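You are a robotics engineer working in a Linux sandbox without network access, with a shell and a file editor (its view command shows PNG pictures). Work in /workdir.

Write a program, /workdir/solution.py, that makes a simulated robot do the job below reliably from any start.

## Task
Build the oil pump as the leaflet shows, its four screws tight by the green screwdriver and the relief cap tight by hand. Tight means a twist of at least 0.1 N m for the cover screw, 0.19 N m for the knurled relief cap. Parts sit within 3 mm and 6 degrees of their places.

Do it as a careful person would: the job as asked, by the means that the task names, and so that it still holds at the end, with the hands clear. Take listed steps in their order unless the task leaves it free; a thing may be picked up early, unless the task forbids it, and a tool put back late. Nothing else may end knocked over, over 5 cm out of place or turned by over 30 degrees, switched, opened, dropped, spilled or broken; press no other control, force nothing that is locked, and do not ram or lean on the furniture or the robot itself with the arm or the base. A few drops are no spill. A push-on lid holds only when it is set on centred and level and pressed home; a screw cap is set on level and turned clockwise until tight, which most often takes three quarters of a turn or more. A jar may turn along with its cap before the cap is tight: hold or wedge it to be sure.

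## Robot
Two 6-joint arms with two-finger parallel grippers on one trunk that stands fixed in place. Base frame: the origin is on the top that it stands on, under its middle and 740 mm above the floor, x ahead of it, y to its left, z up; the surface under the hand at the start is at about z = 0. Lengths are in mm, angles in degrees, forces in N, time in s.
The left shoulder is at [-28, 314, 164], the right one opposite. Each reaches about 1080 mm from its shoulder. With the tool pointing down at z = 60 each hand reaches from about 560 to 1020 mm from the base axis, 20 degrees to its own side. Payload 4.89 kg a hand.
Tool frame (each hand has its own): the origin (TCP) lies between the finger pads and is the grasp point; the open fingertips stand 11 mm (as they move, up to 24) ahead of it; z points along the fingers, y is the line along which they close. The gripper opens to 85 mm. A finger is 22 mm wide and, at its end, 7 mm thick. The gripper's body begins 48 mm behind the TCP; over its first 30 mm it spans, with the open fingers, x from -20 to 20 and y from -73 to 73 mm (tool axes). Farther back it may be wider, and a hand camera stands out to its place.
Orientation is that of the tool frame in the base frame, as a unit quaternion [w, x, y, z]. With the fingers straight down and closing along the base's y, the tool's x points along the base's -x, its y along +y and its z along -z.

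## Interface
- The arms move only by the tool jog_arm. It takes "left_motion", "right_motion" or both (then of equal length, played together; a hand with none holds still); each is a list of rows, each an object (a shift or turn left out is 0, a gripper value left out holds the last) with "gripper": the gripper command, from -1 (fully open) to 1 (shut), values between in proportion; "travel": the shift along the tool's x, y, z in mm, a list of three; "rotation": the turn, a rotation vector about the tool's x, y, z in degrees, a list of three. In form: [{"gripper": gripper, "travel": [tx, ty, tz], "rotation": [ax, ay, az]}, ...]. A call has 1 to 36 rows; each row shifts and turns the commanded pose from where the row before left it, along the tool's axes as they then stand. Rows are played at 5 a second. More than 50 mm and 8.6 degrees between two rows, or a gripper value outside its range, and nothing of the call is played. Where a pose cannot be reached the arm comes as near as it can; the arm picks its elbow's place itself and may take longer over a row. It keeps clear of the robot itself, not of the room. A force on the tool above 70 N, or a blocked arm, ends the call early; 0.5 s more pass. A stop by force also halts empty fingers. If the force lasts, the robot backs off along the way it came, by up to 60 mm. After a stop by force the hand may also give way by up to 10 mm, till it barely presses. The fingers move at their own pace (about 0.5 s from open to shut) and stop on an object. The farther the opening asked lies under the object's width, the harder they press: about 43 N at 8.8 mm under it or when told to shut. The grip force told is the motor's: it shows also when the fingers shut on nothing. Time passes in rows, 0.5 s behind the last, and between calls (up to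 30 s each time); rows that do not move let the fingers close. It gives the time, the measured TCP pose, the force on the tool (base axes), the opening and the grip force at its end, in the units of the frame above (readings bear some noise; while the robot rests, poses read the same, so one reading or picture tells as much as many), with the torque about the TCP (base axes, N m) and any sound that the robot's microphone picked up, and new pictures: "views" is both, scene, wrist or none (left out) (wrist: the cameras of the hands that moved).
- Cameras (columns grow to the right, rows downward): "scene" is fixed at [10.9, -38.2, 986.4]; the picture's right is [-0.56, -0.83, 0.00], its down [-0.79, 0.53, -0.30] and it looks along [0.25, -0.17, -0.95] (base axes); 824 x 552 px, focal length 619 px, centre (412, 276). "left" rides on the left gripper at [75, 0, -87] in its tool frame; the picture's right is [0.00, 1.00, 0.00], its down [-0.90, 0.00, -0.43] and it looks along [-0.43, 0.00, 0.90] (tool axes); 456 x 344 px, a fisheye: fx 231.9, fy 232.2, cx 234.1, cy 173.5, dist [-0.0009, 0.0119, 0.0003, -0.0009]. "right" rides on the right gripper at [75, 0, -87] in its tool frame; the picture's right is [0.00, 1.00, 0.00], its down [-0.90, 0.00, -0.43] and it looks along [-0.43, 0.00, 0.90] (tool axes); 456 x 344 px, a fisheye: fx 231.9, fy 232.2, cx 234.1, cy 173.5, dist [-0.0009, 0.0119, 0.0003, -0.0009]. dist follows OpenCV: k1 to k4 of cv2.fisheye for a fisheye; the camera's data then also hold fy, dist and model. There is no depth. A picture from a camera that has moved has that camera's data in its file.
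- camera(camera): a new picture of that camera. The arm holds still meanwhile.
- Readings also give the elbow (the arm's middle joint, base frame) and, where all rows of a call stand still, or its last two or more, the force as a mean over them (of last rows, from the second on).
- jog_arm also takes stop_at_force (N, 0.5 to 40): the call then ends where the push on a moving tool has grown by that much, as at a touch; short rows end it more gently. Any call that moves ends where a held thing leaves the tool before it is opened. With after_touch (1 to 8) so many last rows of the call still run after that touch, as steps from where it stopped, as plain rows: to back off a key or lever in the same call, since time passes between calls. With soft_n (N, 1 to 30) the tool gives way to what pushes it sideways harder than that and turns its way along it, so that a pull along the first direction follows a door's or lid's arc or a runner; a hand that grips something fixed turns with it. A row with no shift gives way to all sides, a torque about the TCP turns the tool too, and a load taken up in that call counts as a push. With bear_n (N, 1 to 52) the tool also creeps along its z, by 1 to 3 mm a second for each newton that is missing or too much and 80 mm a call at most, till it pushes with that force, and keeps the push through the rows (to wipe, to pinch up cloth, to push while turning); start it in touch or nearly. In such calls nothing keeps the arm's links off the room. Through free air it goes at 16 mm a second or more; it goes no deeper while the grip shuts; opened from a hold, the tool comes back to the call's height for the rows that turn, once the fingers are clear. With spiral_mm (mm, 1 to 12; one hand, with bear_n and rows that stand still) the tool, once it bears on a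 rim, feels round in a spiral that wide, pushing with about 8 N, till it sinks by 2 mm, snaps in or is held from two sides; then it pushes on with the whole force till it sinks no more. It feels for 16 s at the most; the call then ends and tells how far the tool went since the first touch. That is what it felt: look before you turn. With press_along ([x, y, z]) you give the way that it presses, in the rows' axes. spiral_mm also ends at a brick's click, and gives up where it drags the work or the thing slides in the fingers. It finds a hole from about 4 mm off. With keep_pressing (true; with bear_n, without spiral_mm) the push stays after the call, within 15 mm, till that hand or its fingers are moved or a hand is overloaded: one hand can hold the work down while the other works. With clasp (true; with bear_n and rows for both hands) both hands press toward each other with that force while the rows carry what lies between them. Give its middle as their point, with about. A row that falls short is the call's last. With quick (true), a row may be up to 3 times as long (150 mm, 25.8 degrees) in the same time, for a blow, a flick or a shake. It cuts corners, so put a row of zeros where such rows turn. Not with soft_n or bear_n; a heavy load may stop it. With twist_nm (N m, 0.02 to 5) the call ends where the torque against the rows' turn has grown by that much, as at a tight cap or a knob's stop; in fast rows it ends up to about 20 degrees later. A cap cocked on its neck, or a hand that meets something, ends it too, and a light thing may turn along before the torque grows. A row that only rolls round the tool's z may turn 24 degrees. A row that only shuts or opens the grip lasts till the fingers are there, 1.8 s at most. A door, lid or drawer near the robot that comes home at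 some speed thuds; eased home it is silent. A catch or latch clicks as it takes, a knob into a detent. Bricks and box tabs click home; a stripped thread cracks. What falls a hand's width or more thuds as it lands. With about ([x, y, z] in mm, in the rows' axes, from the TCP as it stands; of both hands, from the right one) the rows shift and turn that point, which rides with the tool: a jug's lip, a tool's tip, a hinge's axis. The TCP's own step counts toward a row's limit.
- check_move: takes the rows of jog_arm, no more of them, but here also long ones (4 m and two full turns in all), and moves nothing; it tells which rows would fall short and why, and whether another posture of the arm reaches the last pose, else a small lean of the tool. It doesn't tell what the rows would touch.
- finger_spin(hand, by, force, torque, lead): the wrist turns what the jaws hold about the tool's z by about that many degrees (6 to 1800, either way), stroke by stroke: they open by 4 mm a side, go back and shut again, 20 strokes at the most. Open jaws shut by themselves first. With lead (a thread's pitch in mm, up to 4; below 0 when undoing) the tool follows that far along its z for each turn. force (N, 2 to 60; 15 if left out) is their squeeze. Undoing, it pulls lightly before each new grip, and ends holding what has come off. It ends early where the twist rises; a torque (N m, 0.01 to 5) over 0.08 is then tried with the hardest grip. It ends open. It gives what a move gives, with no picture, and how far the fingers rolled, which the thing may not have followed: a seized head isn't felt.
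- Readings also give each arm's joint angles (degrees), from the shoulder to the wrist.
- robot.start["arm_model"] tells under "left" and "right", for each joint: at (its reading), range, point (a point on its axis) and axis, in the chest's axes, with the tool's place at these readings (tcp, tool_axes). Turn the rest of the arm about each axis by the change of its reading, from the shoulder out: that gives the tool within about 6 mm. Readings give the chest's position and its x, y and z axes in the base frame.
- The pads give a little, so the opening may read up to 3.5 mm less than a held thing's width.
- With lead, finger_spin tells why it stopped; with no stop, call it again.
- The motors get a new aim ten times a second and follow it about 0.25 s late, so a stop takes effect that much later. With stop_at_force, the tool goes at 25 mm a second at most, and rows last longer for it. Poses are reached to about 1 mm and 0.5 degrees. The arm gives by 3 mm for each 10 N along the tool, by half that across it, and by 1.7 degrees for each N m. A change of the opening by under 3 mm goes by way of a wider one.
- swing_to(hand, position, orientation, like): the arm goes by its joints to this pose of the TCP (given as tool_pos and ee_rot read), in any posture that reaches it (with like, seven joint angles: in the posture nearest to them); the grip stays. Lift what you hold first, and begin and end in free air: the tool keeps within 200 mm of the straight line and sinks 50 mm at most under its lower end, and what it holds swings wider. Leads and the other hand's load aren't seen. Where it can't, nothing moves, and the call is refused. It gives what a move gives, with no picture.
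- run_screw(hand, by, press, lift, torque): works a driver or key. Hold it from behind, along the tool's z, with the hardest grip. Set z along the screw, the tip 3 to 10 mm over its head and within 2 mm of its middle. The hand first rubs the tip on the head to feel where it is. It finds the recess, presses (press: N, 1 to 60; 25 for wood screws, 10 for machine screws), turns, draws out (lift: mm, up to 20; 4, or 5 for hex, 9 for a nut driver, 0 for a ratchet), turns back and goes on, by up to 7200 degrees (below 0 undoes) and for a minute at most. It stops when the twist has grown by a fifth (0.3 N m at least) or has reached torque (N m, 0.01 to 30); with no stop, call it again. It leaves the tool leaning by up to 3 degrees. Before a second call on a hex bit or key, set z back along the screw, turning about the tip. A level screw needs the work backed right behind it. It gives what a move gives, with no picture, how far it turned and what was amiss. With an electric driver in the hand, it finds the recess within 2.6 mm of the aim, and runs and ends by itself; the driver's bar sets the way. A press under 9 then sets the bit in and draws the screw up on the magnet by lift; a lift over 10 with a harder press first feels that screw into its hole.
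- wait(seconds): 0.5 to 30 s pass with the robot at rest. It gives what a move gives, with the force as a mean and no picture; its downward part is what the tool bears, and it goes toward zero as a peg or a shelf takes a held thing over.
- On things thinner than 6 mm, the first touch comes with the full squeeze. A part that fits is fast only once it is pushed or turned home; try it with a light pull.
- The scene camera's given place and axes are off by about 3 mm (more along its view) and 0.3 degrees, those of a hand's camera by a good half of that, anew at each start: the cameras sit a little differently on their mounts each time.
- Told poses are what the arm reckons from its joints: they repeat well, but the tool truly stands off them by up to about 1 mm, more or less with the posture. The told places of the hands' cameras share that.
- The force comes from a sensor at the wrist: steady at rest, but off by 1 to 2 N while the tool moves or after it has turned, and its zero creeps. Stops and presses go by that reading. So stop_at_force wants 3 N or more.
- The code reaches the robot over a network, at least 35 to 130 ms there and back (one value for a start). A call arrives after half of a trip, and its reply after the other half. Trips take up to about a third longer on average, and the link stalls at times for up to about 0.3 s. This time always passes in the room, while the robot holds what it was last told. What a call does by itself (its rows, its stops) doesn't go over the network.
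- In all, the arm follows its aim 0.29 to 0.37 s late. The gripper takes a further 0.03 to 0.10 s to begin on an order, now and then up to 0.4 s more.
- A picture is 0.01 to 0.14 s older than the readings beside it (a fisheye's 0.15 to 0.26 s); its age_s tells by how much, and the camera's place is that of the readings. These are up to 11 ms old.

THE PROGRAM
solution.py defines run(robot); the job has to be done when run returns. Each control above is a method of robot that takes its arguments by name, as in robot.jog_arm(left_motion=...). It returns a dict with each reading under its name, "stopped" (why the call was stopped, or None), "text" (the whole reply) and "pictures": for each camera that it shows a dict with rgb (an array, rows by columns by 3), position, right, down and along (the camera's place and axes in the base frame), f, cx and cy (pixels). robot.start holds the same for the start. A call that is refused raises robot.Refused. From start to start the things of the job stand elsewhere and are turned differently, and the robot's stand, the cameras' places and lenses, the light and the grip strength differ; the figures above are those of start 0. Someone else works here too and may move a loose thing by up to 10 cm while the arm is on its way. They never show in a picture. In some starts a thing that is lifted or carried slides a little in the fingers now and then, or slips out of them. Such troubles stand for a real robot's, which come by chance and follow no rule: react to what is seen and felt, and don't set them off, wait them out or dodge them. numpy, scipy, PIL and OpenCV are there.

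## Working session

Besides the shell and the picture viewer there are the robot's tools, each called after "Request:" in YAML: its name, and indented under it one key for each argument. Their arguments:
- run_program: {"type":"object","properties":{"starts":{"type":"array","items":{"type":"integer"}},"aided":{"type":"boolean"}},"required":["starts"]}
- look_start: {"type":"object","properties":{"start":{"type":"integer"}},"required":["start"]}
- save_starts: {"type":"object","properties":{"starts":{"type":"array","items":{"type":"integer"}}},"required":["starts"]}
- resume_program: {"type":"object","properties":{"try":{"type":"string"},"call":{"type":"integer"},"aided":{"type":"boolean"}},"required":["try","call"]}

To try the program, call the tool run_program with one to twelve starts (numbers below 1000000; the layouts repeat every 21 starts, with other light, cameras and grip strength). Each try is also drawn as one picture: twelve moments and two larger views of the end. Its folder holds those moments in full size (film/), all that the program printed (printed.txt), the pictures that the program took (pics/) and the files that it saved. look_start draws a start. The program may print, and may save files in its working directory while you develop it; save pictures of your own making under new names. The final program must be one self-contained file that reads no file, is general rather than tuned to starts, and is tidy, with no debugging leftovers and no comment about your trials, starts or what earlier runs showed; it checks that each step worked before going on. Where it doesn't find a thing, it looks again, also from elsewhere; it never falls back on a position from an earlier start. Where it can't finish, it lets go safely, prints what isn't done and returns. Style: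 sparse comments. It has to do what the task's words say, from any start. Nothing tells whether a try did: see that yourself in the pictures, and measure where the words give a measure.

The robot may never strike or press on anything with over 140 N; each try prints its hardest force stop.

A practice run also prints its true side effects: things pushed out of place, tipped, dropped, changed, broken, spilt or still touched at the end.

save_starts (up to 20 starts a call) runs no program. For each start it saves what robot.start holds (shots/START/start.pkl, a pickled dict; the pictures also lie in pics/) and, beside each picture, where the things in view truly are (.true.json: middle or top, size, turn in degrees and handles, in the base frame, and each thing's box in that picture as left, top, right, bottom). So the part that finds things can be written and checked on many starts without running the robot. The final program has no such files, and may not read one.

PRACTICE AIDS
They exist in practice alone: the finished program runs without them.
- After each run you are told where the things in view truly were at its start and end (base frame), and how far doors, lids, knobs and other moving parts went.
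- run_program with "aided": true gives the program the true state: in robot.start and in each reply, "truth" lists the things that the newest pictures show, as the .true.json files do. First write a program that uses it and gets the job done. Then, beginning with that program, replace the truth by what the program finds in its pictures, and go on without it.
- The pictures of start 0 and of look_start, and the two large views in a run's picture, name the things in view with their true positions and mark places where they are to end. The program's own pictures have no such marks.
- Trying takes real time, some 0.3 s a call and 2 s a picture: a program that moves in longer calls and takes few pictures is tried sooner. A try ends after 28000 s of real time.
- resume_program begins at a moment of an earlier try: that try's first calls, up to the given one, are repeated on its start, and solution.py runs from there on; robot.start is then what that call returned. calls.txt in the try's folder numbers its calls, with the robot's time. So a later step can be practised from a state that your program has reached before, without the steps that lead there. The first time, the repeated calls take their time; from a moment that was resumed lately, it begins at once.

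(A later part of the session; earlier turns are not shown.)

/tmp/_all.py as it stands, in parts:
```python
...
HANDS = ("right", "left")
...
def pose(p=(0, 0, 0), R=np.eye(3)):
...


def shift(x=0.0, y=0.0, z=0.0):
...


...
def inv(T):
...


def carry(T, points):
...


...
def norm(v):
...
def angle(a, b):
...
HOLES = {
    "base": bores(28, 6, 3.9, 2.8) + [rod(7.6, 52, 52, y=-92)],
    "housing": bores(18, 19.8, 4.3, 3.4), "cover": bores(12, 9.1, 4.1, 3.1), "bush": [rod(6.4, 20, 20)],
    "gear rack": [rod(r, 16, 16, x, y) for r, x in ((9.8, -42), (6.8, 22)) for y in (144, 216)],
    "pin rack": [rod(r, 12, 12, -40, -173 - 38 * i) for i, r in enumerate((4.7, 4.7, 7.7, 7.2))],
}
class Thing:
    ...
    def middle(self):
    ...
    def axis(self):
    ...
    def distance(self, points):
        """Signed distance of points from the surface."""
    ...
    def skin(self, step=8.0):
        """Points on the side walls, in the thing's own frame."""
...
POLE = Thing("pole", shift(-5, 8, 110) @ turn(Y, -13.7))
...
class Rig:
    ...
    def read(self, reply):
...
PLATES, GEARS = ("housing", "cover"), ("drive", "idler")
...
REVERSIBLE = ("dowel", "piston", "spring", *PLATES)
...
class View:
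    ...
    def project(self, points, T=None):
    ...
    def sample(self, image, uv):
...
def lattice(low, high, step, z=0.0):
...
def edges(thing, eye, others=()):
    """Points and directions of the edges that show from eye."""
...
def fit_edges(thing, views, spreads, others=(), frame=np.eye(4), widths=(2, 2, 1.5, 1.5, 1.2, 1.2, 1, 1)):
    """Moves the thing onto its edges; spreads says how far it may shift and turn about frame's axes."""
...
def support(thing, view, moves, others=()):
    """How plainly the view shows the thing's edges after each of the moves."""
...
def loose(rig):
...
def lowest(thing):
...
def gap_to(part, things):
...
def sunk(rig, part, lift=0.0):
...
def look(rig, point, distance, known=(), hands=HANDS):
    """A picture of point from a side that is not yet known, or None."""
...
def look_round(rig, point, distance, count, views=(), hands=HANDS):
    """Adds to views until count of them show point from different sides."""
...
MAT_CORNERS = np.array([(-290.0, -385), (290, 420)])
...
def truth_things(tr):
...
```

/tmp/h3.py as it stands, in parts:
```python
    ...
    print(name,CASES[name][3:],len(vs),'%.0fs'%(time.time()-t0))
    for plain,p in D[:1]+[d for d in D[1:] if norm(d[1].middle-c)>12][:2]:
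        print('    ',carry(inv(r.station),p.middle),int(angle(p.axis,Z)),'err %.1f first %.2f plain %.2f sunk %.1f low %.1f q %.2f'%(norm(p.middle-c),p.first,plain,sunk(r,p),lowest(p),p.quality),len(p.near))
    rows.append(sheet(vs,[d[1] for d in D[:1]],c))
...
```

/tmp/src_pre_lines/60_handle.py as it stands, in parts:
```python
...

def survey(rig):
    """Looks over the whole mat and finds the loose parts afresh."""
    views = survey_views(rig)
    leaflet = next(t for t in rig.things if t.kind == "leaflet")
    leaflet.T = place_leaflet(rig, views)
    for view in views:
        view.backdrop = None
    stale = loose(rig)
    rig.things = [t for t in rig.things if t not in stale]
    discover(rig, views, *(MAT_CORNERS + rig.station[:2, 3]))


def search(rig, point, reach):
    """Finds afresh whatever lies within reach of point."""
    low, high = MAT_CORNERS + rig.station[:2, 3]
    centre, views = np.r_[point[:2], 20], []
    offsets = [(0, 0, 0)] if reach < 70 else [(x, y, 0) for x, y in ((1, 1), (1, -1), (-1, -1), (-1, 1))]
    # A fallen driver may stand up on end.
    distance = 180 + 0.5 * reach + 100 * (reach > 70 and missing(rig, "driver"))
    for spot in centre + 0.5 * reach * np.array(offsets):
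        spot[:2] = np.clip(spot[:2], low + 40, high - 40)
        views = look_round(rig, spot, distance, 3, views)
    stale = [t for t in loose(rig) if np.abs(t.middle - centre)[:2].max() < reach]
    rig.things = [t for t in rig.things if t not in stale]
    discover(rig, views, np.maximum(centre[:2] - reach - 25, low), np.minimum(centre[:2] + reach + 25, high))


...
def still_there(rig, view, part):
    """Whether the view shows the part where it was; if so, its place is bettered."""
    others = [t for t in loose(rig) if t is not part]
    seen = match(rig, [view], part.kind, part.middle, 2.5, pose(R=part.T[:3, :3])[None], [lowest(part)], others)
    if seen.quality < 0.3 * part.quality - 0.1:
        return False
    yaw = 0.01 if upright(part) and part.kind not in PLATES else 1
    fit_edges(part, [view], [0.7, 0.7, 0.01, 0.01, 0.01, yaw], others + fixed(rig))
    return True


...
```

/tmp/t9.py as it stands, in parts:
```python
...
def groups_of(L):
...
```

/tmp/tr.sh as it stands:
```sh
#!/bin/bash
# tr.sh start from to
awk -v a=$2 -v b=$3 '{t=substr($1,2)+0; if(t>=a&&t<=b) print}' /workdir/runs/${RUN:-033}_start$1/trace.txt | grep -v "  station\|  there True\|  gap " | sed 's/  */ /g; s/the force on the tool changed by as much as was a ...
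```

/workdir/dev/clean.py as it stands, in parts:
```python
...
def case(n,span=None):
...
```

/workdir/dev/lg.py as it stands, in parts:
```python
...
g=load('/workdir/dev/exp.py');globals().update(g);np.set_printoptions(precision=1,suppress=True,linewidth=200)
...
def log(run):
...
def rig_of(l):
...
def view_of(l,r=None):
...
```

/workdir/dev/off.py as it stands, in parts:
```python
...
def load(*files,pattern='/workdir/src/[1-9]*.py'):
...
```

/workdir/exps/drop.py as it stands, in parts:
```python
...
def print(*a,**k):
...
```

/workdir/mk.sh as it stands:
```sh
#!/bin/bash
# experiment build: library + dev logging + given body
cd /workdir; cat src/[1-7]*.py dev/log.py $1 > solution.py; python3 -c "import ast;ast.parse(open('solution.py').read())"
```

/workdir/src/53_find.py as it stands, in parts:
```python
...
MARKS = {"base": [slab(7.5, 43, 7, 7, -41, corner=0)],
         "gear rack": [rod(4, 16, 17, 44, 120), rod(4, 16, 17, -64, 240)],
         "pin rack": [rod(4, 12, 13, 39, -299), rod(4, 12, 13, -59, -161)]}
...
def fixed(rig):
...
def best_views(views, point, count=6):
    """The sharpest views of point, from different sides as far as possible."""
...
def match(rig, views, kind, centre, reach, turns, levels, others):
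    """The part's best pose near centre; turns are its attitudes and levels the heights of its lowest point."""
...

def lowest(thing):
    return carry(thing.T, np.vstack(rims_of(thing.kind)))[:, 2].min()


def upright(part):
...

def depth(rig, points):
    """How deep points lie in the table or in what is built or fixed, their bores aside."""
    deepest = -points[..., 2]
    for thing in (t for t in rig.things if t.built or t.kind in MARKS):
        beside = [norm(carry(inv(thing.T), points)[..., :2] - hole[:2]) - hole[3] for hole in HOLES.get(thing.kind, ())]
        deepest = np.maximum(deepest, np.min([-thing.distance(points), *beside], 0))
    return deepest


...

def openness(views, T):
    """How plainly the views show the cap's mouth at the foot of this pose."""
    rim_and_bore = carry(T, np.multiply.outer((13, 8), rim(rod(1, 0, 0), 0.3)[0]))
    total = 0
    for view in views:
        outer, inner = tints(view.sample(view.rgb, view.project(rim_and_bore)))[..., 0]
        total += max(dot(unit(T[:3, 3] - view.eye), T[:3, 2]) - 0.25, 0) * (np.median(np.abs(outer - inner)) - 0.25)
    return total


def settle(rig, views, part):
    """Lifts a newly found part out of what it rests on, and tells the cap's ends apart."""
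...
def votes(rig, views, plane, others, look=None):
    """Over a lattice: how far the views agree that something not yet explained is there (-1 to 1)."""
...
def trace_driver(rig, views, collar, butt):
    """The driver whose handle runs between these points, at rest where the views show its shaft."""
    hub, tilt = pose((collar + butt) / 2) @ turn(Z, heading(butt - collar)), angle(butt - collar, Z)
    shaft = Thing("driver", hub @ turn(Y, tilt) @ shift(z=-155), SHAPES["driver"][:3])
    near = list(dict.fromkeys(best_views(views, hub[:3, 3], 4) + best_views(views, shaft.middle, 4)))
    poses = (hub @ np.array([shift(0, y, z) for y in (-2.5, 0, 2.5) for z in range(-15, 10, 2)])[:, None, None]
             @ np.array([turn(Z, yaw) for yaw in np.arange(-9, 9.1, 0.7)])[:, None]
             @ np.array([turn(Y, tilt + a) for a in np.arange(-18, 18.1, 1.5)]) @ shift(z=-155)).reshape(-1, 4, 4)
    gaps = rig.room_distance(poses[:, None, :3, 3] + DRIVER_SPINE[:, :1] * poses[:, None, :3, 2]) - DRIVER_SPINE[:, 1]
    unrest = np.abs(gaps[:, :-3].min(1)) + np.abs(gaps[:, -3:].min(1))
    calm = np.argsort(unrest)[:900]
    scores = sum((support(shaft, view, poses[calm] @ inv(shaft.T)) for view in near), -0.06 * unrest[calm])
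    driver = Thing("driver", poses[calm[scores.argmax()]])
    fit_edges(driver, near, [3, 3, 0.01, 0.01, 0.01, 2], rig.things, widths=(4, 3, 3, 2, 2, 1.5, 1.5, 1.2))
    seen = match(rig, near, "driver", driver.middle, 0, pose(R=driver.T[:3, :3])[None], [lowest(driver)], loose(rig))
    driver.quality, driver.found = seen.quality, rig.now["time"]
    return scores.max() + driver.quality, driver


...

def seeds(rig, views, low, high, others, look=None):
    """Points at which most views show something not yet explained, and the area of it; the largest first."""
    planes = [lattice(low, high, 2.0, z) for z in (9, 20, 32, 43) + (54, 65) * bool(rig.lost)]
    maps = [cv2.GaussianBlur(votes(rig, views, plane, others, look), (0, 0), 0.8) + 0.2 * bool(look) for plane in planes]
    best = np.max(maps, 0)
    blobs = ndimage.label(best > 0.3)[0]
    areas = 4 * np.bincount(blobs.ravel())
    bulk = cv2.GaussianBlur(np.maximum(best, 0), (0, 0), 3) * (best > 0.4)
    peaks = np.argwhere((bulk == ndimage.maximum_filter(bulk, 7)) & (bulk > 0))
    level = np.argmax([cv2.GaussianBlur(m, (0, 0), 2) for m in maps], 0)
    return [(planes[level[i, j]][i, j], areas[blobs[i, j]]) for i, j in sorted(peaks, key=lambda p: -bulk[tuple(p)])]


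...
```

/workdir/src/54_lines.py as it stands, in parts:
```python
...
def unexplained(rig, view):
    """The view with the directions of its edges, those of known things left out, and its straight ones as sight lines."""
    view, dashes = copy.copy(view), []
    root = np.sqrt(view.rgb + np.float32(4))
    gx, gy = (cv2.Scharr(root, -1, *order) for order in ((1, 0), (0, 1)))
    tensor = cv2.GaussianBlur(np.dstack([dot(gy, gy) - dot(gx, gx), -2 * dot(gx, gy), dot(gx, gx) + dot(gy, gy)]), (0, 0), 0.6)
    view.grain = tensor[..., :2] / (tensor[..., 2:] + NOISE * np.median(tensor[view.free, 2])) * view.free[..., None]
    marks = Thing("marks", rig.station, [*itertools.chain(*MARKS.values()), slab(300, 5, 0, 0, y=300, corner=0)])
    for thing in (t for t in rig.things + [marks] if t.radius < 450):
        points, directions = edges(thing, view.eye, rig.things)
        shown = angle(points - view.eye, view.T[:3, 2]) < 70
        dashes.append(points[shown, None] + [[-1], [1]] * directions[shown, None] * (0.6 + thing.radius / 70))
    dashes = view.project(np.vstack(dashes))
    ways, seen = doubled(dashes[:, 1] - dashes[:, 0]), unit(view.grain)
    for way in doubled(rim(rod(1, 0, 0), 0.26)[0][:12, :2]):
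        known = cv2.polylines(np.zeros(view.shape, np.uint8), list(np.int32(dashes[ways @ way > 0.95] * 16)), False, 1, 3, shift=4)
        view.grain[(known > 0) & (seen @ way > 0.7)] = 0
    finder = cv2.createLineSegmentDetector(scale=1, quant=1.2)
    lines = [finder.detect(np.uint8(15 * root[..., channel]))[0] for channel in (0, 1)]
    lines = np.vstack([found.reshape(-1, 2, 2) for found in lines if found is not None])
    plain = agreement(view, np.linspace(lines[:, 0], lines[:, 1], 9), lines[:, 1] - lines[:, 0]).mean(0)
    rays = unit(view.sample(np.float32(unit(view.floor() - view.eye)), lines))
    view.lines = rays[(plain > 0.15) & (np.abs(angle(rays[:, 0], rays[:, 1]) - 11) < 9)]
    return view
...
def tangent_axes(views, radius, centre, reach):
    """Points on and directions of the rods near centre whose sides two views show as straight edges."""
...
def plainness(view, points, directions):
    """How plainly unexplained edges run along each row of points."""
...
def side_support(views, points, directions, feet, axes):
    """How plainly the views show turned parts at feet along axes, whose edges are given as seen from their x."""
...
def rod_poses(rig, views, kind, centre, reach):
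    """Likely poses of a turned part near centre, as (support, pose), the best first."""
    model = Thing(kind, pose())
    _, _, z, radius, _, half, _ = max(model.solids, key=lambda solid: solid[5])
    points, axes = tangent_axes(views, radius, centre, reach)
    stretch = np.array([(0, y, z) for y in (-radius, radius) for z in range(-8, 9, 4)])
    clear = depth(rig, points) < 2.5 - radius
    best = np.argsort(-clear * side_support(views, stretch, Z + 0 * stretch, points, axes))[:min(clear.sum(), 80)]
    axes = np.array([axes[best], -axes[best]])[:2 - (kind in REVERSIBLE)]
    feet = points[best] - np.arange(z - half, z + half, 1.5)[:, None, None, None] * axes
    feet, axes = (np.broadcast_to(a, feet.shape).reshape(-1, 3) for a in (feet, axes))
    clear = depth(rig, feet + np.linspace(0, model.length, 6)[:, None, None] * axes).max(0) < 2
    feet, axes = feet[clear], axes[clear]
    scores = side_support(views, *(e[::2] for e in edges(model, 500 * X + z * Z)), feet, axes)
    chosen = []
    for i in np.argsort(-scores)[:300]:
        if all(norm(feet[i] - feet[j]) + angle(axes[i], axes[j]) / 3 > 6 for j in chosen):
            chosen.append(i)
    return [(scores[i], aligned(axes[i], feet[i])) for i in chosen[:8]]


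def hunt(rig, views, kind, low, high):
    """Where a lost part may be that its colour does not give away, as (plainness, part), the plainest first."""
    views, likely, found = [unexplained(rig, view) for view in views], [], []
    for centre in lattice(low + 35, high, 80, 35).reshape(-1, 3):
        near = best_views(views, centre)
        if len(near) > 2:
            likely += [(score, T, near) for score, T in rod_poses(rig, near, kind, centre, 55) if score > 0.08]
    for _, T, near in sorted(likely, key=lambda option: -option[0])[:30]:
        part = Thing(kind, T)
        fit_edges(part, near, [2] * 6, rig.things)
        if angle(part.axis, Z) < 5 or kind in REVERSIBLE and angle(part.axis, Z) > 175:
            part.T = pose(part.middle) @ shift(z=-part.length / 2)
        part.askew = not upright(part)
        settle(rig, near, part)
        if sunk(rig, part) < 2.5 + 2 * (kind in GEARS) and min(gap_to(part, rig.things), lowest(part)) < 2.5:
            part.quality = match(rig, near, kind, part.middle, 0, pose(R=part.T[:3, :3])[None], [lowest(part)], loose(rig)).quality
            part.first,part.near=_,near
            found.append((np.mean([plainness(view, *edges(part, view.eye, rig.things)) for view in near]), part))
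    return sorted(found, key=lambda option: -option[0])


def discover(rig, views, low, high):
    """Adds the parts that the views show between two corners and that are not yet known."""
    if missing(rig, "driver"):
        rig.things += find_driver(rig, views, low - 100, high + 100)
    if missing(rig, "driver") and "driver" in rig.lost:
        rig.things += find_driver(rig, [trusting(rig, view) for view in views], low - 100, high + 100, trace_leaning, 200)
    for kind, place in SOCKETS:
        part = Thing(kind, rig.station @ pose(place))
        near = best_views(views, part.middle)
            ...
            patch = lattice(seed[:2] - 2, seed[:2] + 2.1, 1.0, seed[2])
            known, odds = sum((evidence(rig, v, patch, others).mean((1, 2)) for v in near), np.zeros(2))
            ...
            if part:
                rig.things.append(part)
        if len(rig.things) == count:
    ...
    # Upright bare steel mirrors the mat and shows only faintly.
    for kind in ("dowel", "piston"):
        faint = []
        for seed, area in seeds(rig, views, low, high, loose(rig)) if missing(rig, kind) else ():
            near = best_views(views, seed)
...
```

```bash
cd /workdir && export OMP_NUM_THREADS=1 && python3 - <<'E'
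def sub(f,a,b):
    s=open(f).read();assert s.count(a)==1,(f,a,s.count(a));open(f,'w').write(s.replace(a,b))
F='src/54_lines.py'
sub(F,'''    best = np.argsort(-clear * side_support(views, stretch, Z + 0 * stretch, points, axes))[:min(clear.sum(), 80)]
''','''    points, axes = points[clear], axes[clear]
    best = np.argsort(-side_support(views, stretch, Z + 0 * stretch, points, axes))[:80]
''')
E
./mk.sh /dev/null; python3 /tmp/h3.py d0 d2 d41 g47 g50 g9 i50 s41b s12 s41 b12
```

```text
d0 ('dowel', (-6.3, -115.4, 29.5)) 6 7s
     [  -6.  -114.4   27.5] 0 err 2.2 first 0.25 plain 0.35 sunk 0.0 low 6.5 q -0.19 5
d2 ('dowel', (9.7, -28.6, 32.1)) 5 8s
     [  9.  -29.3  32. ] 88 err 1.0 first 0.38 plain 0.37 sunk 0.4 low 27.6 q -0.19 5
d41 ('dowel', (0.8, -52.2, 49)) 5 7s
     [  0.2 -51.6  48.5] 0 err 1.0 first 0.24 plain 0.29 sunk 0.0 low 28.0 q 0.11 5
     [ -40.8 -210.9   22.6] 0 err 166.2 first 0.19 plain 0.26 sunk 0.1 low 2.1 q -0.14 4
g47 ('drive', (-6, 19.2, 56.9)) 5 8s
     [-6.6 19.7 55. ] 40 err 2.1 first 0.10 plain 0.13 sunk 2.2 low 25.7 q -0.28 3
     [ 6.4  1.3 48.7] 132 err 23.3 first 0.10 plain 0.10 sunk 2.8 low 21.6 q -1.35 3
     [ 190.1 -125.5   41.5] 108 err 244.1 first 0.09 plain 0.10 sunk 0.0 low 25.3 q -0.92 3
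g50 ('drive', (-0.8, 24.9, 56)) 5 14s
     [-1.5 23.9 55.9] 46 err 1.2 first 0.16 plain 0.18 sunk 2.0 low 26.8 q -0.49 5
g9 ('drive', (2.6, 20.3, 60.6)) 6 15s
     [ 3.7 19.9 59.5] 17 err 1.7 first 0.12 plain 0.21 sunk 1.0 low 25.1 q -1.24 6
i50 ('idler', (0.2, -17, 56)) 4 9s
     [  0.2 -17.4  55.5] 34 err 0.7 first 0.20 plain 0.21 sunk 1.6 low 31.0 q -0.71 4
     [ 1.3 27.3 60.7] 46 err 44.5 first 0.14 plain 0.14 sunk 1.5 low 37.0 q -0.71 4
     [ 1.3 27.3 60.7] 46 err 44.5 first 0.14 plain 0.14 sunk 1.5 low 37.0 q -0.71 4
s41b ('screw', (-8.1, 22.9, 62)) 9 14s
     [ 29.8 106.1   8. ] 97 err 106.1 first 0.22 plain 0.24 sunk 0.0 low 0.1 q -0.98 6
     [ 29.8 106.1   8. ] 97 err 106.1 first 0.22 plain 0.24 sunk 0.0 low 0.1 q -0.98 6
     [ 13.3 -63.5  30. ] 102 err 94.6 first 0.22 plain 0.24 sunk 0.0 low 20.4 q -0.57 6
s12 ('screw', (-23.1, -73.6, 19.3)) 5 7s
     [ 137.7 -166.5   10.1] 71 err 185.9 first 0.20 plain 0.22 sunk 0.0 low 0.6 q -0.93 4
     [ 138.5 -164.4   11.5] 108 err 185.5 first 0.21 plain 0.18 sunk 0.3 low -0.3 q -0.87 4
     [ 141.6 -166.3    6.7] 80 err 189.4 first 0.20 plain 0.16 sunk 0.0 low -0.0 q -0.88 5
s41 ('screw', (4.9, 42.8, 35)) 3 4s
     [135.9 182.9  25.3] 139 err 192.0 first 0.19 plain 0.30 sunk 0.0 low 6.5 q -1.09 3
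     [132.9 180.5  18.3] 136 err 188.7 first 0.18 plain 0.29 sunk 0.0 low 0.1 q -0.99 3
     [129.5 181.8  27.4] 142 err 186.8 first 0.18 plain 0.24 sunk 0.0 low 8.2 q -1.06 3
b12 ('bush', (45.1, 355.4, 28.4)) 4 6s
     [ 46.1 356.2  27.4] 86 err 1.7 first 0.25 plain 0.31 sunk 0.0 low 14.5 q -0.37 4
     [ 48.  368.2  16.2] 114 err 17.9 first 0.18 plain 0.21 sunk 0.0 low 0.1 q -3.97 4
     [-31.6 376.4  27.9] 123 err 79.5 first 0.12 plain 0.05 sunk 0.0 low 11.6 q -1.75 3
```

```bash
cd /workdir && export OMP_NUM_THREADS=1 && python3 - <<'E'
def sub(f,a,b):
    s=open(f).read();assert s.count(a)==1,(f,a,s.count(a));open(f,'w').write(s.replace(a,b))
F='src/54_lines.py'
sub(F,'''            part.first,part.near=_,near
''','''            part.first,part.near=_,near
            part.bare = np.mean([view.sample(view.backdrop, view.project(carry(part.T, part.skin(4) * [0.5, 0.5, 1])))[:, 3] > 4 for view in near])
''')
sub('/tmp/h3.py',"q %.2f'%(norm(p.middle-c),p.first,plain,sunk(r,p),lowest(p),p.quality)","q %.2f bare %.2f'%(norm(p.middle-c),p.first,plain,sunk(r,p),lowest(p),p.quality,p.bare)")
E
./mk.sh /dev/null; python3 /tmp/h3.py d0 d2 d41 g47 i50 s41b s12 s41 b12 | cut -c1-130; cat > /tmp/h5.py <<'E'
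import sys;sys.path.insert(0,'/workdir/dev');sys.path.insert(0,'/tmp')
from lg import *
from t9 import groups_of
kinds=itertools.cycle(['dowel','screw','piston','drive','dowel','bush','screw'])
for run in sys.argv[1:]:
    L=log(run);gs=[x for x in groups_of(L)[1:] if len(x[1])>3 and x[1][-1]+1<len(L)]
    for t,sel in gs[1::max(len(gs)//4,1)][:4]:
        r=rig_of(L[sel[-1]+1])
        if any(r.load.values()): continue
        vs=[view_of(L[i]) for i in sel[:30]];kind=next(kinds);t0=time.time();low,high=MAT_CORNERS+r.station[:2,3]
        D=hunt(r,vs,kind,low,high)
        tr=[u for i in sel for u in truth_things(L[i]['truth'] or [])]
        print(run,t,sel[0],len(vs),kind,'%.0fs'%(time.time()-t0),flush=True)
        for plain,p in sorted(D,key=lambda d:-d[0]+.25*d[1].bare)[:1]:
            u=min(tr,key=lambda u:norm(u.middle-p.middle))
            print('    ',carry(inv(r.station),p.middle),int(angle(p.axis,Z)),'first %.2f plain %.2f q %.2f bare %.2f'%(p.first,plain,p.quality,p.bare),len(p.near),'near',u.kind,int(norm(u.middle-p.middle)),'gap %.1f'%gap_to(p,loose(r)+[POLE]))
E
python3 /tmp/h5.py 033_start14 033_start16 033_start18 033_start10
```

```text
d0 ('dowel', (-6.3, -115.4, 29.5)) 6 7s
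     [  -6.  -114.4   27.5] 0 err 2.2 first 0.25 plain 0.35 sunk 0.0 low 6.5 q -0.19 bare 0.01 5
d2 ('dowel', (9.7, -28.6, 32.1)) 5 7s
     [  9.  -29.3  32. ] 88 err 1.0 first 0.38 plain 0.37 sunk 0.4 low 27.6 q -0.19 bare 0.74 5
d41 ('dowel', (0.8, -52.2, 49)) 5 6s
     [  0.2 -51.6  48.5] 0 err 1.0 first 0.24 plain 0.29 sunk 0.0 low 28.0 q 0.11 bare 0.03 5
     [ -40.8 -210.9   22.6] 0 err 166.2 first 0.19 plain 0.26 sunk 0.1 low 2.1 q -0.14 bare 0.28 4
g47 ('drive', (-6, 19.2, 56.9)) 5 6s
     [-6.6 19.7 55. ] 40 err 2.1 first 0.10 plain 0.13 sunk 2.2 low 25.7 q -0.28 bare 0.03 3
     [ 6.4  1.3 48.7] 132 err 23.3 first 0.10 plain 0.10 sunk 2.8 low 21.6 q -1.35 bare 0.03 3
     [ 190.1 -125.5   41.5] 108 err 244.1 first 0.09 plain 0.10 sunk 0.0 low 25.3 q -0.92 bare 0.48 3
i50 ('idler', (0.2, -17, 56)) 4 10s
     [  0.2 -17.4  55.5] 34 err 0.7 first 0.20 plain 0.21 sunk 1.6 low 31.0 q -0.71 bare 0.01 4
     [ 1.3 27.3 60.7] 46 err 44.5 first 0.14 plain 0.14 sunk 1.5 low 37.0 q -0.71 bare 0.05 4
     [ 1.3 27.3 60.7] 46 err 44.5 first 0.14 plain 0.14 sunk 1.5 low 37.0 q -0.71 bare 0.05 4
s41b ('screw', (-8.1, 22.9, 62)) 9 15s
     [ 29.8 106.1   8. ] 97 err 106.1 first 0.22 plain 0.24 sunk 0.0 low 0.1 q -0.98 bare 0.97 6
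     [ 29.8 106.1   8. ] 97 err 106.1 first 0.22 plain 0.24 sunk 0.0 low 0.1 q -0.98 bare 0.97 6
     [ 13.3 -63.5  30. ] 102 err 94.6 first 0.22 plain 0.24 sunk 0.0 low 20.4 q -0.57 bare 0.08 6
s12 ('screw', (-23.1, -73.6, 19.3)) 5 7s
     [ 137.7 -166.5   10.1] 71 err 185.9 first 0.20 plain 0.22 sunk 0.0 low 0.6 q -0.93 bare 0.79 4
     [ 138.5 -164.4   11.5] 108 err 185.5 first 0.21 plain 0.18 sunk 0.3 low -0.3 q -0.87 bare 0.77 4
     [ 141.6 -166.3    6.7] 80 err 189.4 first 0.20 plain 0.16 sunk 0.0 low -0.0 q -0.88 bare 0.77 5
s41 ('screw', (4.9, 42.8, 35)) 3 4s
     [135.9 182.9  25.3] 139 err 192.0 first 0.19 plain 0.30 sunk 0.0 low 6.5 q -1.09 bare 0.17 3
     [132.9 180.5  18.3] 136 err 188.7 first 0.18 plain 0.29 sunk 0.0 low 0.1 q -0.99 bare 0.73 3
     [129.5 181.8  27.4] 142 err 186.8 first 0.18 plain 0.24 sunk 0.0 low 8.2 q -1.06 bare 0.26 3
b12 ('bush', (45.1, 355.4, 28.4)) 4 7s
     [ 46.1 356.2  27.4] 86 err 1.7 first 0.25 plain 0.31 sunk 0.0 low 14.5 q -0.37 bare 0.00 4
     [ 48.  368.2  16.2] 114 err 17.9 first 0.18 plain 0.21 sunk 0.0 low 0.1 q -3.97 bare 0.00 4
     [-31.6 376.4  27.9] 123 err 79.5 first 0.12 plain 0.05 sunk 0.0 low 11.6 q -1.75 bare 0.03 3
033_start14 survey 52 29 dowel 25s
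     [ 234.9 -119.7   23.8] 87 first 0.48 plain 0.51 q -3.20 bare 0.00 6 near screw 78 gap 54.0
033_start14 search 148 5 screw 7s
     [245.5 353.6  30.2] 150 first 0.39 plain 0.49 q -1.55 bare 0.00 3 near bush 173 gap 144.9
033_start14 survey 220 28 piston 20s
     [250.6  40.4  42.1] 106 first 0.39 plain 0.39 q -3.74 bare 0.00 6 near cover 78 gap 39.3
033_start14 search 310 5 drive 11s
     [265.8 348.3  92.5] 149 first 0.21 plain 0.22 q -11.52 bare 0.00 3 near bush 206 gap 160.0
033_start16 search 63 4 dowel 7s
     [252.5  52.3  33.3] 108 first 0.57 plain 0.66 q -2.48 bare 0.00 4 near cover 121 gap 53.4
033_start16 search 88 5 bush 8s
     [ 152.4 -135.4   13.6] 23 first 0.14 plain 0.21 q -1.06 bare 0.00 3 near cap 83 gap -10.1
033_start16 search 96 5 screw 11s
     [ 244.1 -108.9   14.5] 89 first 0.39 plain 0.49 q -2.00 bare 0.00 5 near driver 150 gap 66.6
033_start16 search 121 4 dowel 8s
     [261.5 351.7  66.8] 39 first 0.59 plain 0.62 q -1.19 bare 0.00 3 near driver 204 gap 89.9
033_start18 search 69 4 screw 6s
     [ 27.6 392.4  31.2] 132 first 0.16 plain 0.10 q -1.62 bare 0.00 4 near bush 104 gap 83.5
033_start18 search 137 5 piston 6s
     [-33.5 389.1  40.3] 125 first 0.16 plain 0.12 q -2.15 bare 0.00 5 near bush 107 gap 83.9
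033_start18 survey 208 29 drive 42s
     [224.2  21.2  48.8] 71 first 0.26 plain 0.26 q -3.89 bare 0.00 5 near cover 104 gap 38.8
033_start18 survey 273 30 dowel 25s
     [216.4  42.7  34.9] 74 first 0.50 plain 0.55 q -3.74 bare 0.00 6 near cover 86 gap 39.8
033_start10 search 48 6 bush 8s
     [-303.5  125.8   80.5] 76 first 0.15 plain 0.17 q -1.02 bare 0.31 3 near dowel 94 gap 47.8
033_start10 search 135 5 screw 5s
     [ 39.5 371.   62.4] 136 first 0.16 plain 0.07 q -2.47 bare 0.00 4 near bush 106 gap 84.9
033_start10 search 227 5 dowel 5s
     [-43.4 384.3  24.3] 118 first 0.15 plain 0.02 q -1.11 bare 0.03 4 near bush 115 gap 83.7
033_start10 search 326 6 screw 9s
     [247.1  44.9  32. ] 106 first 0.40 plain 0.45 q -1.19 bare 0.00 3 near cap 130 gap 96.0
```

```bash
cd /workdir && export OMP_NUM_THREADS=1 && python3 - <<'E'
def sub(f,a,b):
    s=open(f).read();assert s.count(a)==1,(f,a,s.count(a));open(f,'w').write(s.replace(a,b))
F='src/54_lines.py';G='src/53_find.py';H='src/60_handle.py'
s=open(G).read();i=s.index('def depth(');j=s.index('def openness(')
s=s[:i]+'''def depth(things, points):
    """How deep points lie in the table or in the things, their bores aside."""
    deepest = -points[..., 2]
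    for thing in things:
        beside = [norm(carry(inv(thing.T), points)[..., :2] - hole[:2]) - hole[3] for hole in HOLES.get(thing.kind, ())]
        deepest = np.maximum(deepest, np.min([-thing.distance(points), *beside], 0))
    return deepest


def sunk(rig, part, lift=0.0):
    """How deep the part reaches into what is built or fixed."""
    return max(depth([t for t in rig.things if t.built or t.kind in MARKS], carry(part.T, part.skin(4)) + lift * Z).max(), 0)


'''+s[j:]
s=s.replace('''def lowest(thing):''','''def colour_match(rig, views, part, reach=0.0):
    """How well the colours in the views bear the part out, within reach of where it is thought to be."""
    others = [t for t in loose(rig) if t is not part]
    return match(rig, views, part.kind, part.middle, reach, pose(R=part.T[:3, :3])[None], [lowest(part)], others).quality


def lowest(thing):''')
open(G,'w').write(s)
sub(G,'''    seen = match(rig, near, "driver", driver.middle, 0, pose(R=driver.T[:3, :3])[None], [lowest(driver)], loose(rig))
    driver.quality, driver.found = seen.quality, rig.now["time"]
''','''    driver.quality, driver.found = colour_match(rig, near, driver), rig.now["time"]
''')
sub(H,'''    seen = match(rig, [view], part.kind, part.middle, 2.5, pose(R=part.T[:3, :3])[None], [lowest(part)], others)
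    if seen.quality < 0.3 * part.quality - 0.1:
        return False
''','''    if colour_match(rig, [view], part, 2.5) < 0.3 * part.quality - 0.1:
        return False
''')
sub(F,'''    points, axes = tangent_axes(views, radius, centre, reach)
''','''    points, axes = tangent_axes(views, radius, centre, reach)
    things = [t for t in rig.things if t.distance(centre) < 2 * reach + model.length]
''')
sub(F,"depth(rig, points) < 2.5 - radius","depth(things, points) < 2.5 - radius")
sub(F,"depth(rig, feet +","depth(things, feet +")
s=open(F).read();i=s.index('def hunt(');j=s.index('def discover(')
s=s[:i]+'''def may_rest(rig, part):
    """Whether the part touches something and stays out of everything; the leaflet's print is no part."""
    others = [t for t in rig.things if not t.built and t.kind not in MARKS]
    return (sunk(rig, part) < 2.5 + 2 * (part.kind in GEARS) and min(gap_to(part, rig.things), lowest(part)) < 2.5
            and gap_to(part, others) > -3 and all(t.distance(part.middle) > 12 for t in others if t.kind == "leaflet"))


def merit(rig, views, part):
    """How plainly the views show the part by its edges; 1 is usual."""
    plain = np.mean([plainness(view, *edges(part, view.eye, rig.things)) for view in views])
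    core = carry(part.T, part.skin(4) * [0.5, 0.5, 1])
    bare = np.mean([view.sample(view.backdrop, view.project(core))[:, 3] > 4 for view in views])
    failures = sum(part.distance(T[:3, 3]) < 15 for _, T in rig.flops)
    return plain / (0.19 if part.kind in GEARS else 0.28) * (1 - 0.45 * bare) * 0.9 ** failures


def hunt(rig, views, kind, low, high):
    """Where a part may be that its colour does not give away, as (merit, part), the likeliest first."""
    views, likely, found = [unexplained(rig, view) for view in views], [], []
    for centre in lattice(low + 35, high, 80, 35).reshape(-1, 3):
        near = best_views(views, centre)
        if len(near) > 2:
            likely += [(score, T, near) for score, T in rod_poses(rig, near, kind, centre, 55) if score > 0.08]
    for _, T, near in sorted(likely, key=lambda option: -option[0])[:40]:
        part = Thing(kind, T)
        fit_edges(part, near, [2] * 6, rig.things)
        if angle(part.axis, Z) < 5 or kind in REVERSIBLE and angle(part.axis, Z) > 175:
            part.T = pose(part.middle) @ shift(z=-part.length / 2)
        part.askew = not upright(part)
        if may_rest(rig, settle(rig, near, part)):
            part.quality = colour_match(rig, near, part)
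            found.append((merit(rig, near, part), part))
    return sorted(found, key=lambda option: -option[0])


'''+s[j:]
open(F,'w').write(s)
s=open('/tmp/h3.py').read()
s=s.replace("'err %.1f first %.2f plain %.2f sunk %.1f low %.1f q %.2f bare %.2f'%(norm(p.middle-c),p.first,plain,sunk(r,p),lowest(p),p.quality,p.bare),len(p.near)","'err %.1f merit %.2f q %.2f'%(norm(p.middle-c),plain,p.quality)").replace(">12][:2]",">12][:1]");open('/tmp/h3.py','w').write(s)
s=open('/tmp/h5.py').read()
s=s.replace("sorted(D,key=lambda d:-d[0]+.25*d[1].bare)[:1]","D[:1]").replace("'first %.2f plain %.2f q %.2f bare %.2f'%(p.first,plain,p.quality,p.bare),len(p.near)","'merit %.2f q %.2f'%(plain,p.quality)").replace(",flush=True)",",end=' ' if D else '\\n')");open('/tmp/h5.py','w').write(s)
E
./mk.sh /dev/null; cat > /tmp/h6.py <<'E'
import sys;sys.path.insert(0,'/workdir/dev');sys.path.insert(0,'/tmp')
from lg import *
from t9 import groups_of
for run in sys.argv[1:]:
    L=log(run);t,sel=groups_of(L)[0];r=rig_of(L[sel[-1]+1]);r.load={h:None for h in HANDS};vs=[view_of(L[i]) for i in sel]
    for p in [t for t in loose(r) if t.kind in('dowel','piston') or t.kind in GEARS and run[-1] in '46']:
        r.things.remove(p);near=best_views(vs,p.middle);D=hunt(r,near,p.kind,p.middle[:2]-35,p.middle[:2]+35);r.things.append(p)
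        print(run,p.kind,carry(inv(r.station),p.middle),'q %.2f'%p.quality,len(near),[('%.2f'%m,'err %.1f'%norm(d.middle-p.middle),int(angle(d.axis,Z))) for m,d in D[:1]])
E
python3 /tmp/h6.py 033_start{14,16,18,10,2,0,9}; python3 /tmp/h5.py 033_start14 033_start16 033_start18
```

```text
033_start14 dowel [ -40.3 -172.8   24.5] q 0.33 6 [('1.25', 'err 0.9', 0)]
033_start14 dowel [ -40.8 -210.9   24.5] q 0.30 6 [('1.27', 'err 1.5', 0)]
033_start14 idler [115.5  63.9  25.5] q 0.42 6 [('1.63', 'err 0.6', 0)]
033_start14 drive [-12.9 315.1  15.1] q 0.70 6 [('1.56', 'err 1.5', 107)]
033_start14 piston [138.8 -49.7  11. ] q 0.75 6 []
033_start16 dowel [ -40.  -172.9   24.5] q 0.29 6 [('1.09', 'err 0.8', 0)]
033_start16 dowel [ -39.9 -211.    24.5] q 0.31 6 [('1.53', 'err 1.1', 0)]
033_start16 drive [-19.2  79.6  26.2] q 0.63 6 [('1.40', 'err 0.7', 70)]
033_start16 idler [146.5 280.9  26. ] q 0.36 6 [('1.49', 'err 0.6', 0)]
033_start16 piston [107.9 -42.2  11.4] q 0.72 6 []
033_start18 dowel [ -40.1 -173.1   24.5] q 0.31 6 [('1.37', 'err 1.0', 0)]
033_start18 dowel [ -40.  -211.    24.5] q 0.30 6 [('1.57', 'err 1.0', 0)]
033_start18 piston [  72.8 -201.9    7.2] q 0.81 6 [('0.93', 'err 5.3', 82)]
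033_start10 dowel [ -40.7 -172.3   24.5] q 0.33 6 [('1.32', 'err 1.6', 0)]
033_start10 dowel [ -40.5 -210.4   24.5] q 0.04 6 [('1.16', 'err 1.9', 0)]
033_start10 piston [  95.7 -215.    11.5] q 0.76 6 [('0.94', 'err 7.4', 138)]
033_start2 dowel [ -40.  -172.5   24.5] q 0.35 6 [('1.17', 'err 1.4', 0)]
033_start2 dowel [ -40.2 -210.3   24.5] q 0.34 6 []
033_start2 piston [-90.9 -64.1  11.1] q 0.76 6 [('1.79', 'err 1.1', 5)]
033_start0 dowel [ -40.6 -173.    24.5] q 0.30 6 [('1.38', 'err 2.2', 0)]
033_start0 dowel [ -40.3 -211.    24.5] q 0.25 6 [('1.32', 'err 1.6', 0)]
033_start0 piston [ -86.6 -257.1    7.4] q 0.84 5 [('1.13', 'err 2.9', 84)]
033_start9 dowel [ -39.8 -172.1   24.5] q 0.38 6 [('1.29', 'err 2.0', 174)]
033_start9 dowel [ -39.5 -210.4   24.5] q 0.08 6 [('1.06', 'err 1.2', 0)]
033_start9 piston [  93.7 -201.6   11.5] q 0.79 6 [('1.48', 'err 1.8', 171)]
033_start14 survey 52 29 dowel 20s
033_start14 search 148 5 screw 9s      [ 22.2 359.7  86.3] 69 merit 0.33 q -0.99 near bush 133 gap 101.6
033_start14 survey 220 28 piston 21s
033_start14 search 310 5 drive 11s      [269.  308.5 114.2] 152 merit 1.01 q -12.07 near bush 208 gap 161.5
033_start16 search 63 4 dowel 6s
033_start16 search 88 5 bush 9s      [ 235.4 -115.3   30.2] 91 merit 0.55 q -2.42 near driver 140 gap 49.1
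033_start16 search 96 5 screw 10s
033_start16 search 121 4 dowel 7s      [ -2.1 408.7  64.5] 126 merit 0.46 q -0.89 near driver 195 gap 168.2
033_start18 search 69 4 screw 7s      [ 77.6 397.1  91.1] 55 merit 0.55 q -1.13 near bush 151 gap 128.0
033_start18 search 137 5 piston 7s      [ -1.6 407.2  76.7] 126 merit 0.52 q -1.10 near bush 132 gap 106.9
033_start18 survey 208 29 drive 46s      [255.2 313.7 101.4] 149 merit 0.89 q -1.26 near drive 146 gap 215.2
033_start18 survey 273 30 dowel 22s
```

```bash
cd /workdir && export OMP_NUM_THREADS=1 && python3 - <<'E'
def sub(f,a,b):
    s=open(f).read();assert s.count(a)==1,(f,a,s.count(a));open(f,'w').write(s.replace(a,b))
F='src/54_lines.py';G='src/53_find.py';H='src/60_handle.py'
sub(F,"NOISE * np.median","5 * np.median");sub(F,"NOISE=5\n","")
sub(F,'''    others = [t for t in rig.things if not t.built and t.kind not in MARKS]
    return (sunk(rig, part) < 2.5 + 2 * (part.kind in GEARS) and min(gap_to(part, rig.things), lowest(part)) < 2.5
            and gap_to(part, others) > -3 and all(t.distance(part.middle) > 12 for t in others if t.kind == "leaflet"))
''','''    leaflets = [t for t in rig.things if t.kind == "leaflet"]
    touches = min(gap_to(part, [t for t in rig.things if t not in leaflets]), lowest(part)) < 2.5
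    clear = gap_to(part, [t for t in rig.things if not t.built and t.kind not in MARKS]) > -3
    return (touches and clear and sunk(rig, part) < 2.5 + 2 * (part.kind in GEARS)
            and min(t.distance(part.middle) for t in leaflets) > 12)
''')
sub(F,'''        if angle(part.axis, Z) < 5 or kind in REVERSIBLE and angle(part.axis, Z) > 175:''','''        if angle(part.axis, Z) < 4 or kind in REVERSIBLE and abs(part.axis[2]) > 0.985:''')
sub(F,'''    for kind in ("dowel", "piston"):
        faint = []
        for seed, area in seeds(rig, views, low, high, loose(rig)) if missing(rig, kind) else ():''','''    for kind in ("dowel", "piston"):
        faint = []
        for seed, area in seeds(rig, views, low, high, loose(rig)) if missing(rig, kind) and kind not in rig.lost else ():''')
sub(G,'''def seeds(rig, views, low, high, others, look=None):''','''def seeds(rig, views, low, high, others):''')
sub(G,'''cv2.GaussianBlur(votes(rig, views, plane, others, look), (0, 0), 0.8) + 0.2 * bool(look) for''','''cv2.GaussianBlur(votes(rig, views, plane, others), (0, 0), 0.8) for''')
sub(H,'''def survey(rig):''','''def take_stock(rig, views, low, high):
    """Finds the parts between two corners; where a lost one only may be, it takes a closer look."""
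    discover(rig, views, low, high)
    for kind in (k for k in rig.lost if missing(rig, k) and k not in ("driver", *PLATES)):
        guesses = [part.middle for worth, part in hunt(rig, views, kind, low, high) if worth > 0.45]
        for point in guesses[:1] + [p for p in guesses if norm(p - guesses[0]) > 40][:1]:
            closer = look_round(rig, point, 185, 4) + best_views(views, point, 2)
            found = hunt(rig, closer, kind, point[:2] - 35, point[:2] + 35)
            if found and found[0][0] > 0.62:
                rig.things.append(found[0][1])
                break


def survey(rig):''')
sub(H,"    discover(rig, views, *(MAT_CORNERS","    take_stock(rig, views, *(MAT_CORNERS")
sub(H,"    discover(rig, views, np.maximum(","    take_stock(rig, views, np.maximum(")
sub(H,'''    offsets = [(0, 0, 0)] if reach < 70 else [(x, y, 0) for x, y in ((1, 1), (1, -1), (-1, -1), (-1, 1))]
''','''    offsets = [(0, 0, 0)] + [(x, y, 0) for x, y in ((1, 1), (1, -1), (-1, -1), (-1, 1))] * (reach > 70)
''')
sub(H,'''    if colour_match(rig, [view], part, 2.5) < 0.3 * part.quality - 0.1:
        return False
''','''    if colour_match(rig, [view], part, 2.5) < 0.3 * part.quality - 0.1 and support(part, view, pose()[None], others) < 0.16:
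        return False
''')
E
./mk.sh /dev/null; cat /tmp/c1.py; sed -n 1,60p dev/clean.py
```

```text
exec(open('/workdir/dev/clean.py').read())
for n in map(int,sys.argv[1:]):
    r,vs,kind=case(n);print(n,len(vs),r.station[:3,3])
    c=r.station[:2,3]+([0,330] if n==50 else 0)
    r.lost={kind:0};t=time.time();discover(r,vs,c-155,c+155)
    for p in loose(r): print('  ',p.kind,p.middle,int(angle(p.axis,Z)),'%.2f'%p.quality)
    print(time.time()-t)
    ps=[p for p in loose(r) if p.kind==kind]
    if ps: sheet_of(best_views(vs,ps[0].middle),ps,half=80,s=3)
"""rebuild views from the pics of a clean run"""
exec(open('/workdir/dev/lg.py').read())
import json,os
CAMT=pose(CAMERA,np.column_stack([Y,np.cross(GAZE,Y),GAZE]))
def clean_log(run,station):
    fs=sorted(glob.glob(f'/workdir/runs/{run}/pics/*_*.png'),key=lambda f:int(os.path.basename(f).split('_')[0]))
    out=[];state={h:links(h,PARKS[h][0])[0][0] for h in HANDS}
    for f in fs:
        n,h=os.path.basename(f)[:-4].split('_')
        if int(n)==0: continue
        pic=json.load(open(f[:-3]+'json'));pic['rgb']=cv2.imread(f)[...,::-1].copy()
        R=Rotation.from_matrix(np.column_stack([pic[k] for k in('right','down','along')])).as_matrix()
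        state={**{h:links(h,PARKS[h][0] if h=='left' else PARKS[h][3])[0][0] for h in HANDS},h:pose(pic['position'],R)@inv(CAMT)}
        now={'time':0}
        for s in HANDS:
            T=state[s];x,y,z,w=Rotation.from_matrix(T[:3,:3]).as_quat()
            now.update({s+'_ee_rot':[w,x,y,z],s+'_tool_pos':T[:3,3],s+'_finger_gap':85,s+'_joint angles':np.insert(np.nan_to_num(joints(s,T)[0]),2,0)})
        out.append(dict(n=int(n),pic=pic,hand=h,now=now,truth=None,tag='',station=shift(*station),mount={s:pose() for s in HANDS},opening={},aim={},things=[],load=dict.fromkeys(HANDS)))
    r=rig_of(out[0]);vs=[view_of(l) for l in out[:8]];calibrate(r,vs)
    things=[('trunk',pose()),('pole',POLE.T)]+[(k,r.station) for k in('base','gear rack','pin rack','neighbour')]+[('leaflet',r.station@shift(*at)@LEAN) for at in((228,-10),(227.5,525))]
    for l in out: l.update(station=r.station,mount=r.mount,things=[(k,T,False,0) for k,T in things])
    return out
def build(r,n):
    for s in (PUMP+VALVE)[:n]:
        t=Thing(s.kind,r.station@shift(s.x,s.y,s.z));t.built=True;r.things.append(t)
def sheet_of(vs,things,centre=None,half=60,s=4):
    ims=[overlay(g,v,things,centre,half=half,s=s) for v in vs[:6]];ims+=[ims[0]*0]*(6-len(ims))
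    cv2.imwrite('/tmp/o.png',np.vstack([np.hstack(ims[:3]),np.hstack(ims[3:6])])[...,::-1])
CASES={41:('032_start41',(300,-537),5,(314,360),'cover'),47:('032_start47',(300,-487),1,(208,240),'dowel'),50:('032_start50',(300,-587),12,(701,740),'driver')}
def case(n,span=None):
    run,st,nb,sp,kind=CASES[n];span=span or sp
    f=f'/tmp/clean{n}.pkl'
    if not os.path.exists(f): pickle.dump(clean_log(run,st),open(f,'wb'))
    L=[l for l in pickle.load(open(f,'rb')) if span[0]<=l['n']<span[1]]
    r=rig_of(L[-1]);build(r,nb)
    return r,[view_of(l) for l in L],kind
```

```bash
cd /workdir && export OMP_NUM_THREADS=1 && cat > /tmp/c5.py <<'E'
exec(open('/workdir/dev/clean.py').read())
r,vs,kind=case(47);c=r.station[:2,3];r.lost={kind:0};t=time.time();discover(r,vs,c-155,c+155)
for p in loose(r): print('  ',p.kind,p.middle-r.station[:3,3],int(angle(p.axis,Z)),'%.2f'%p.quality)
D=hunt(r,vs,kind,c-155,c+155)
for m,p in D[:4]: print('%.2f'%m,p.middle-r.station[:3,3],int(angle(p.axis,Z)))
print(time.time()-t)
E
python3 /tmp/c5.py; /tmp/tr.sh 50 640 1000 330 | head -22
```

```text
   driver [ 149.1 -231.5   11.6] 84 0.54
   cover [107.6  43.7   6.1] 0 0.80
   cap [139.2 -75.1  19.1] 0 0.81
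   housing [123.  170.5   9.1] 0 0.85
   idler [-91.9  84.8  18.8] 89 0.64
   screw [  73.5 -147.2   20.1] 0 0.57
0.86 [ -8.9 -30.5  33.2] 94
0.86 [ -8.9 -30.5  33.2] 94
0.77 [-13.  -25.1  32.7] 92
0.77 [-12.3 -26.1  32.9] 86
18.330260753631592
[776 p89 c384] survey [ 299 -587 0. ] extra {'piston': 2} missing {'drive': 1, 'idler': 1} real 1478
[776 p89 c384] !! setback: the drive is not in its seat
[826 p93 c396] searched [20 11 57. ] 130 [('drive', [104, 45, 16], 107, 0.92), ('idler', [54, -73, 25], 0, 0.39), ('spring', [-64, -20, 13], 0, 0.46), ('cover', [113, 43, 6], 0, 0.69)]
[826 p93 c396] TAKE drive [104 45 16. ] tilt 107 right cost 17 w37/46 pitch 48 to [130. 200. -0.] 0
[850 p94 c402] there False true-belief [-105 -20 40. ] tilt 45
[878 p97 c419] searched [104 45 16. ] 45 [('cover', [114, 44, 6], 0, 0.78)]
[901 p102 c434] searched [104 45 16. ] 130 [('cover', [113, 44, 6], 0, 0.72), ('cap', [157, -49, 19], 0, 0.66), ('idler', [54, -73, 25], 0, 0.45)]
```

```bash
cd /workdir && export OMP_NUM_THREADS=1 && cat > /tmp/h7.py <<'E'
import sys;sys.path.insert(0,'/workdir/dev')
from lg import *
L=log(sys.argv[1]);a,b=map(int,sys.argv[2:4]);r=rig_of(L[b-1]);vs=[view_of(l) for l in L[a:b]];c=carry(r.station,[*map(float,sys.argv[4:6]),0]);reach=float(sys.argv[6])
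r.lost={k:c for k in sys.argv[7:]};r.load={h:None for h in HANDS}
r.things=[t for t in r.things if t not in loose(r) or np.abs(t.middle-c)[:2].max()>reach]
oi=g['identify'];om=g['matches']
def ident(rig,views,seed,area,others):
    print('seed',carry(inv(r.station),seed),area,len(views));p=oi(rig,views,seed,area,others)
    if p: print('  =>',p.kind,carry(inv(r.station),p.middle),int(angle(p.axis,Z)),'%.0f %.2f'%(p.score,p.quality))
    return p
def mt(rig,views,kind,seed,others):
    ps=om(rig,views,kind,seed,others);p=max(ps,key=lambda p:p.score)
    if p.quality>.15: print('     ',kind,carry(inv(r.station),p.middle),'%.0f %.2f d %.0f'%(p.score,p.quality,p.distance(seed)),p.askew)
    return ps
g['identify']=ident;g['matches']=mt
discover(r,vs,c[:2]-reach-25,c[:2]+reach+25)
E
python3 /tmp/h7.py 033_start50 89 93 20 11 130 drive idler | head -40
```

```text
seed [111.  34.  43.] 6844 4
      drive [113.7  44.7  25.3] 4381 0.90 d 7 False
      cover [114.9  41.7   6. ] 11663 0.74 d 31 False
      piston [96.2 39.5  6.8] 1042 0.97 d 32 False
  => drive [104.5  46.   16. ] 108 4279 0.92
seed [115.  12.  20.] 6844 4
      drive [131.1  49.5  16. ] 2872 0.76 d 21 False
      idler [117.3  44.4  18.6] 202 0.20 d 9 False
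      cover [115.   42.7   6. ] 7140 0.64 d 8 False
      piston [98.3 -1.9  6.8] 856 0.84 d 13 False
  => cover [113.3  43.4   6. ] 0 7927 0.70
seed [ 55. -74.   9.] 1104 3
      idler [ 55.  -74.   25.5] 989 0.37 d -2 False
      piston [ 59.6 -74.    6.8] 261 0.34 d -2 False
  => idler [ 54.1 -73.4  25.5] 0 1050 0.39
seed [-63. -20.  20.] 360 3
      bush [-64.3 -18.7  11.5] 124 0.25 d -1 False
      spring [-64. -20.  13.] 152 0.45 d -6 False
  => spring [-64.1 -19.9  13. ] 0 154 0.45
seed [-19.  48.  65.] 20 4
seed [-19.  50.  65.] 20 4
```

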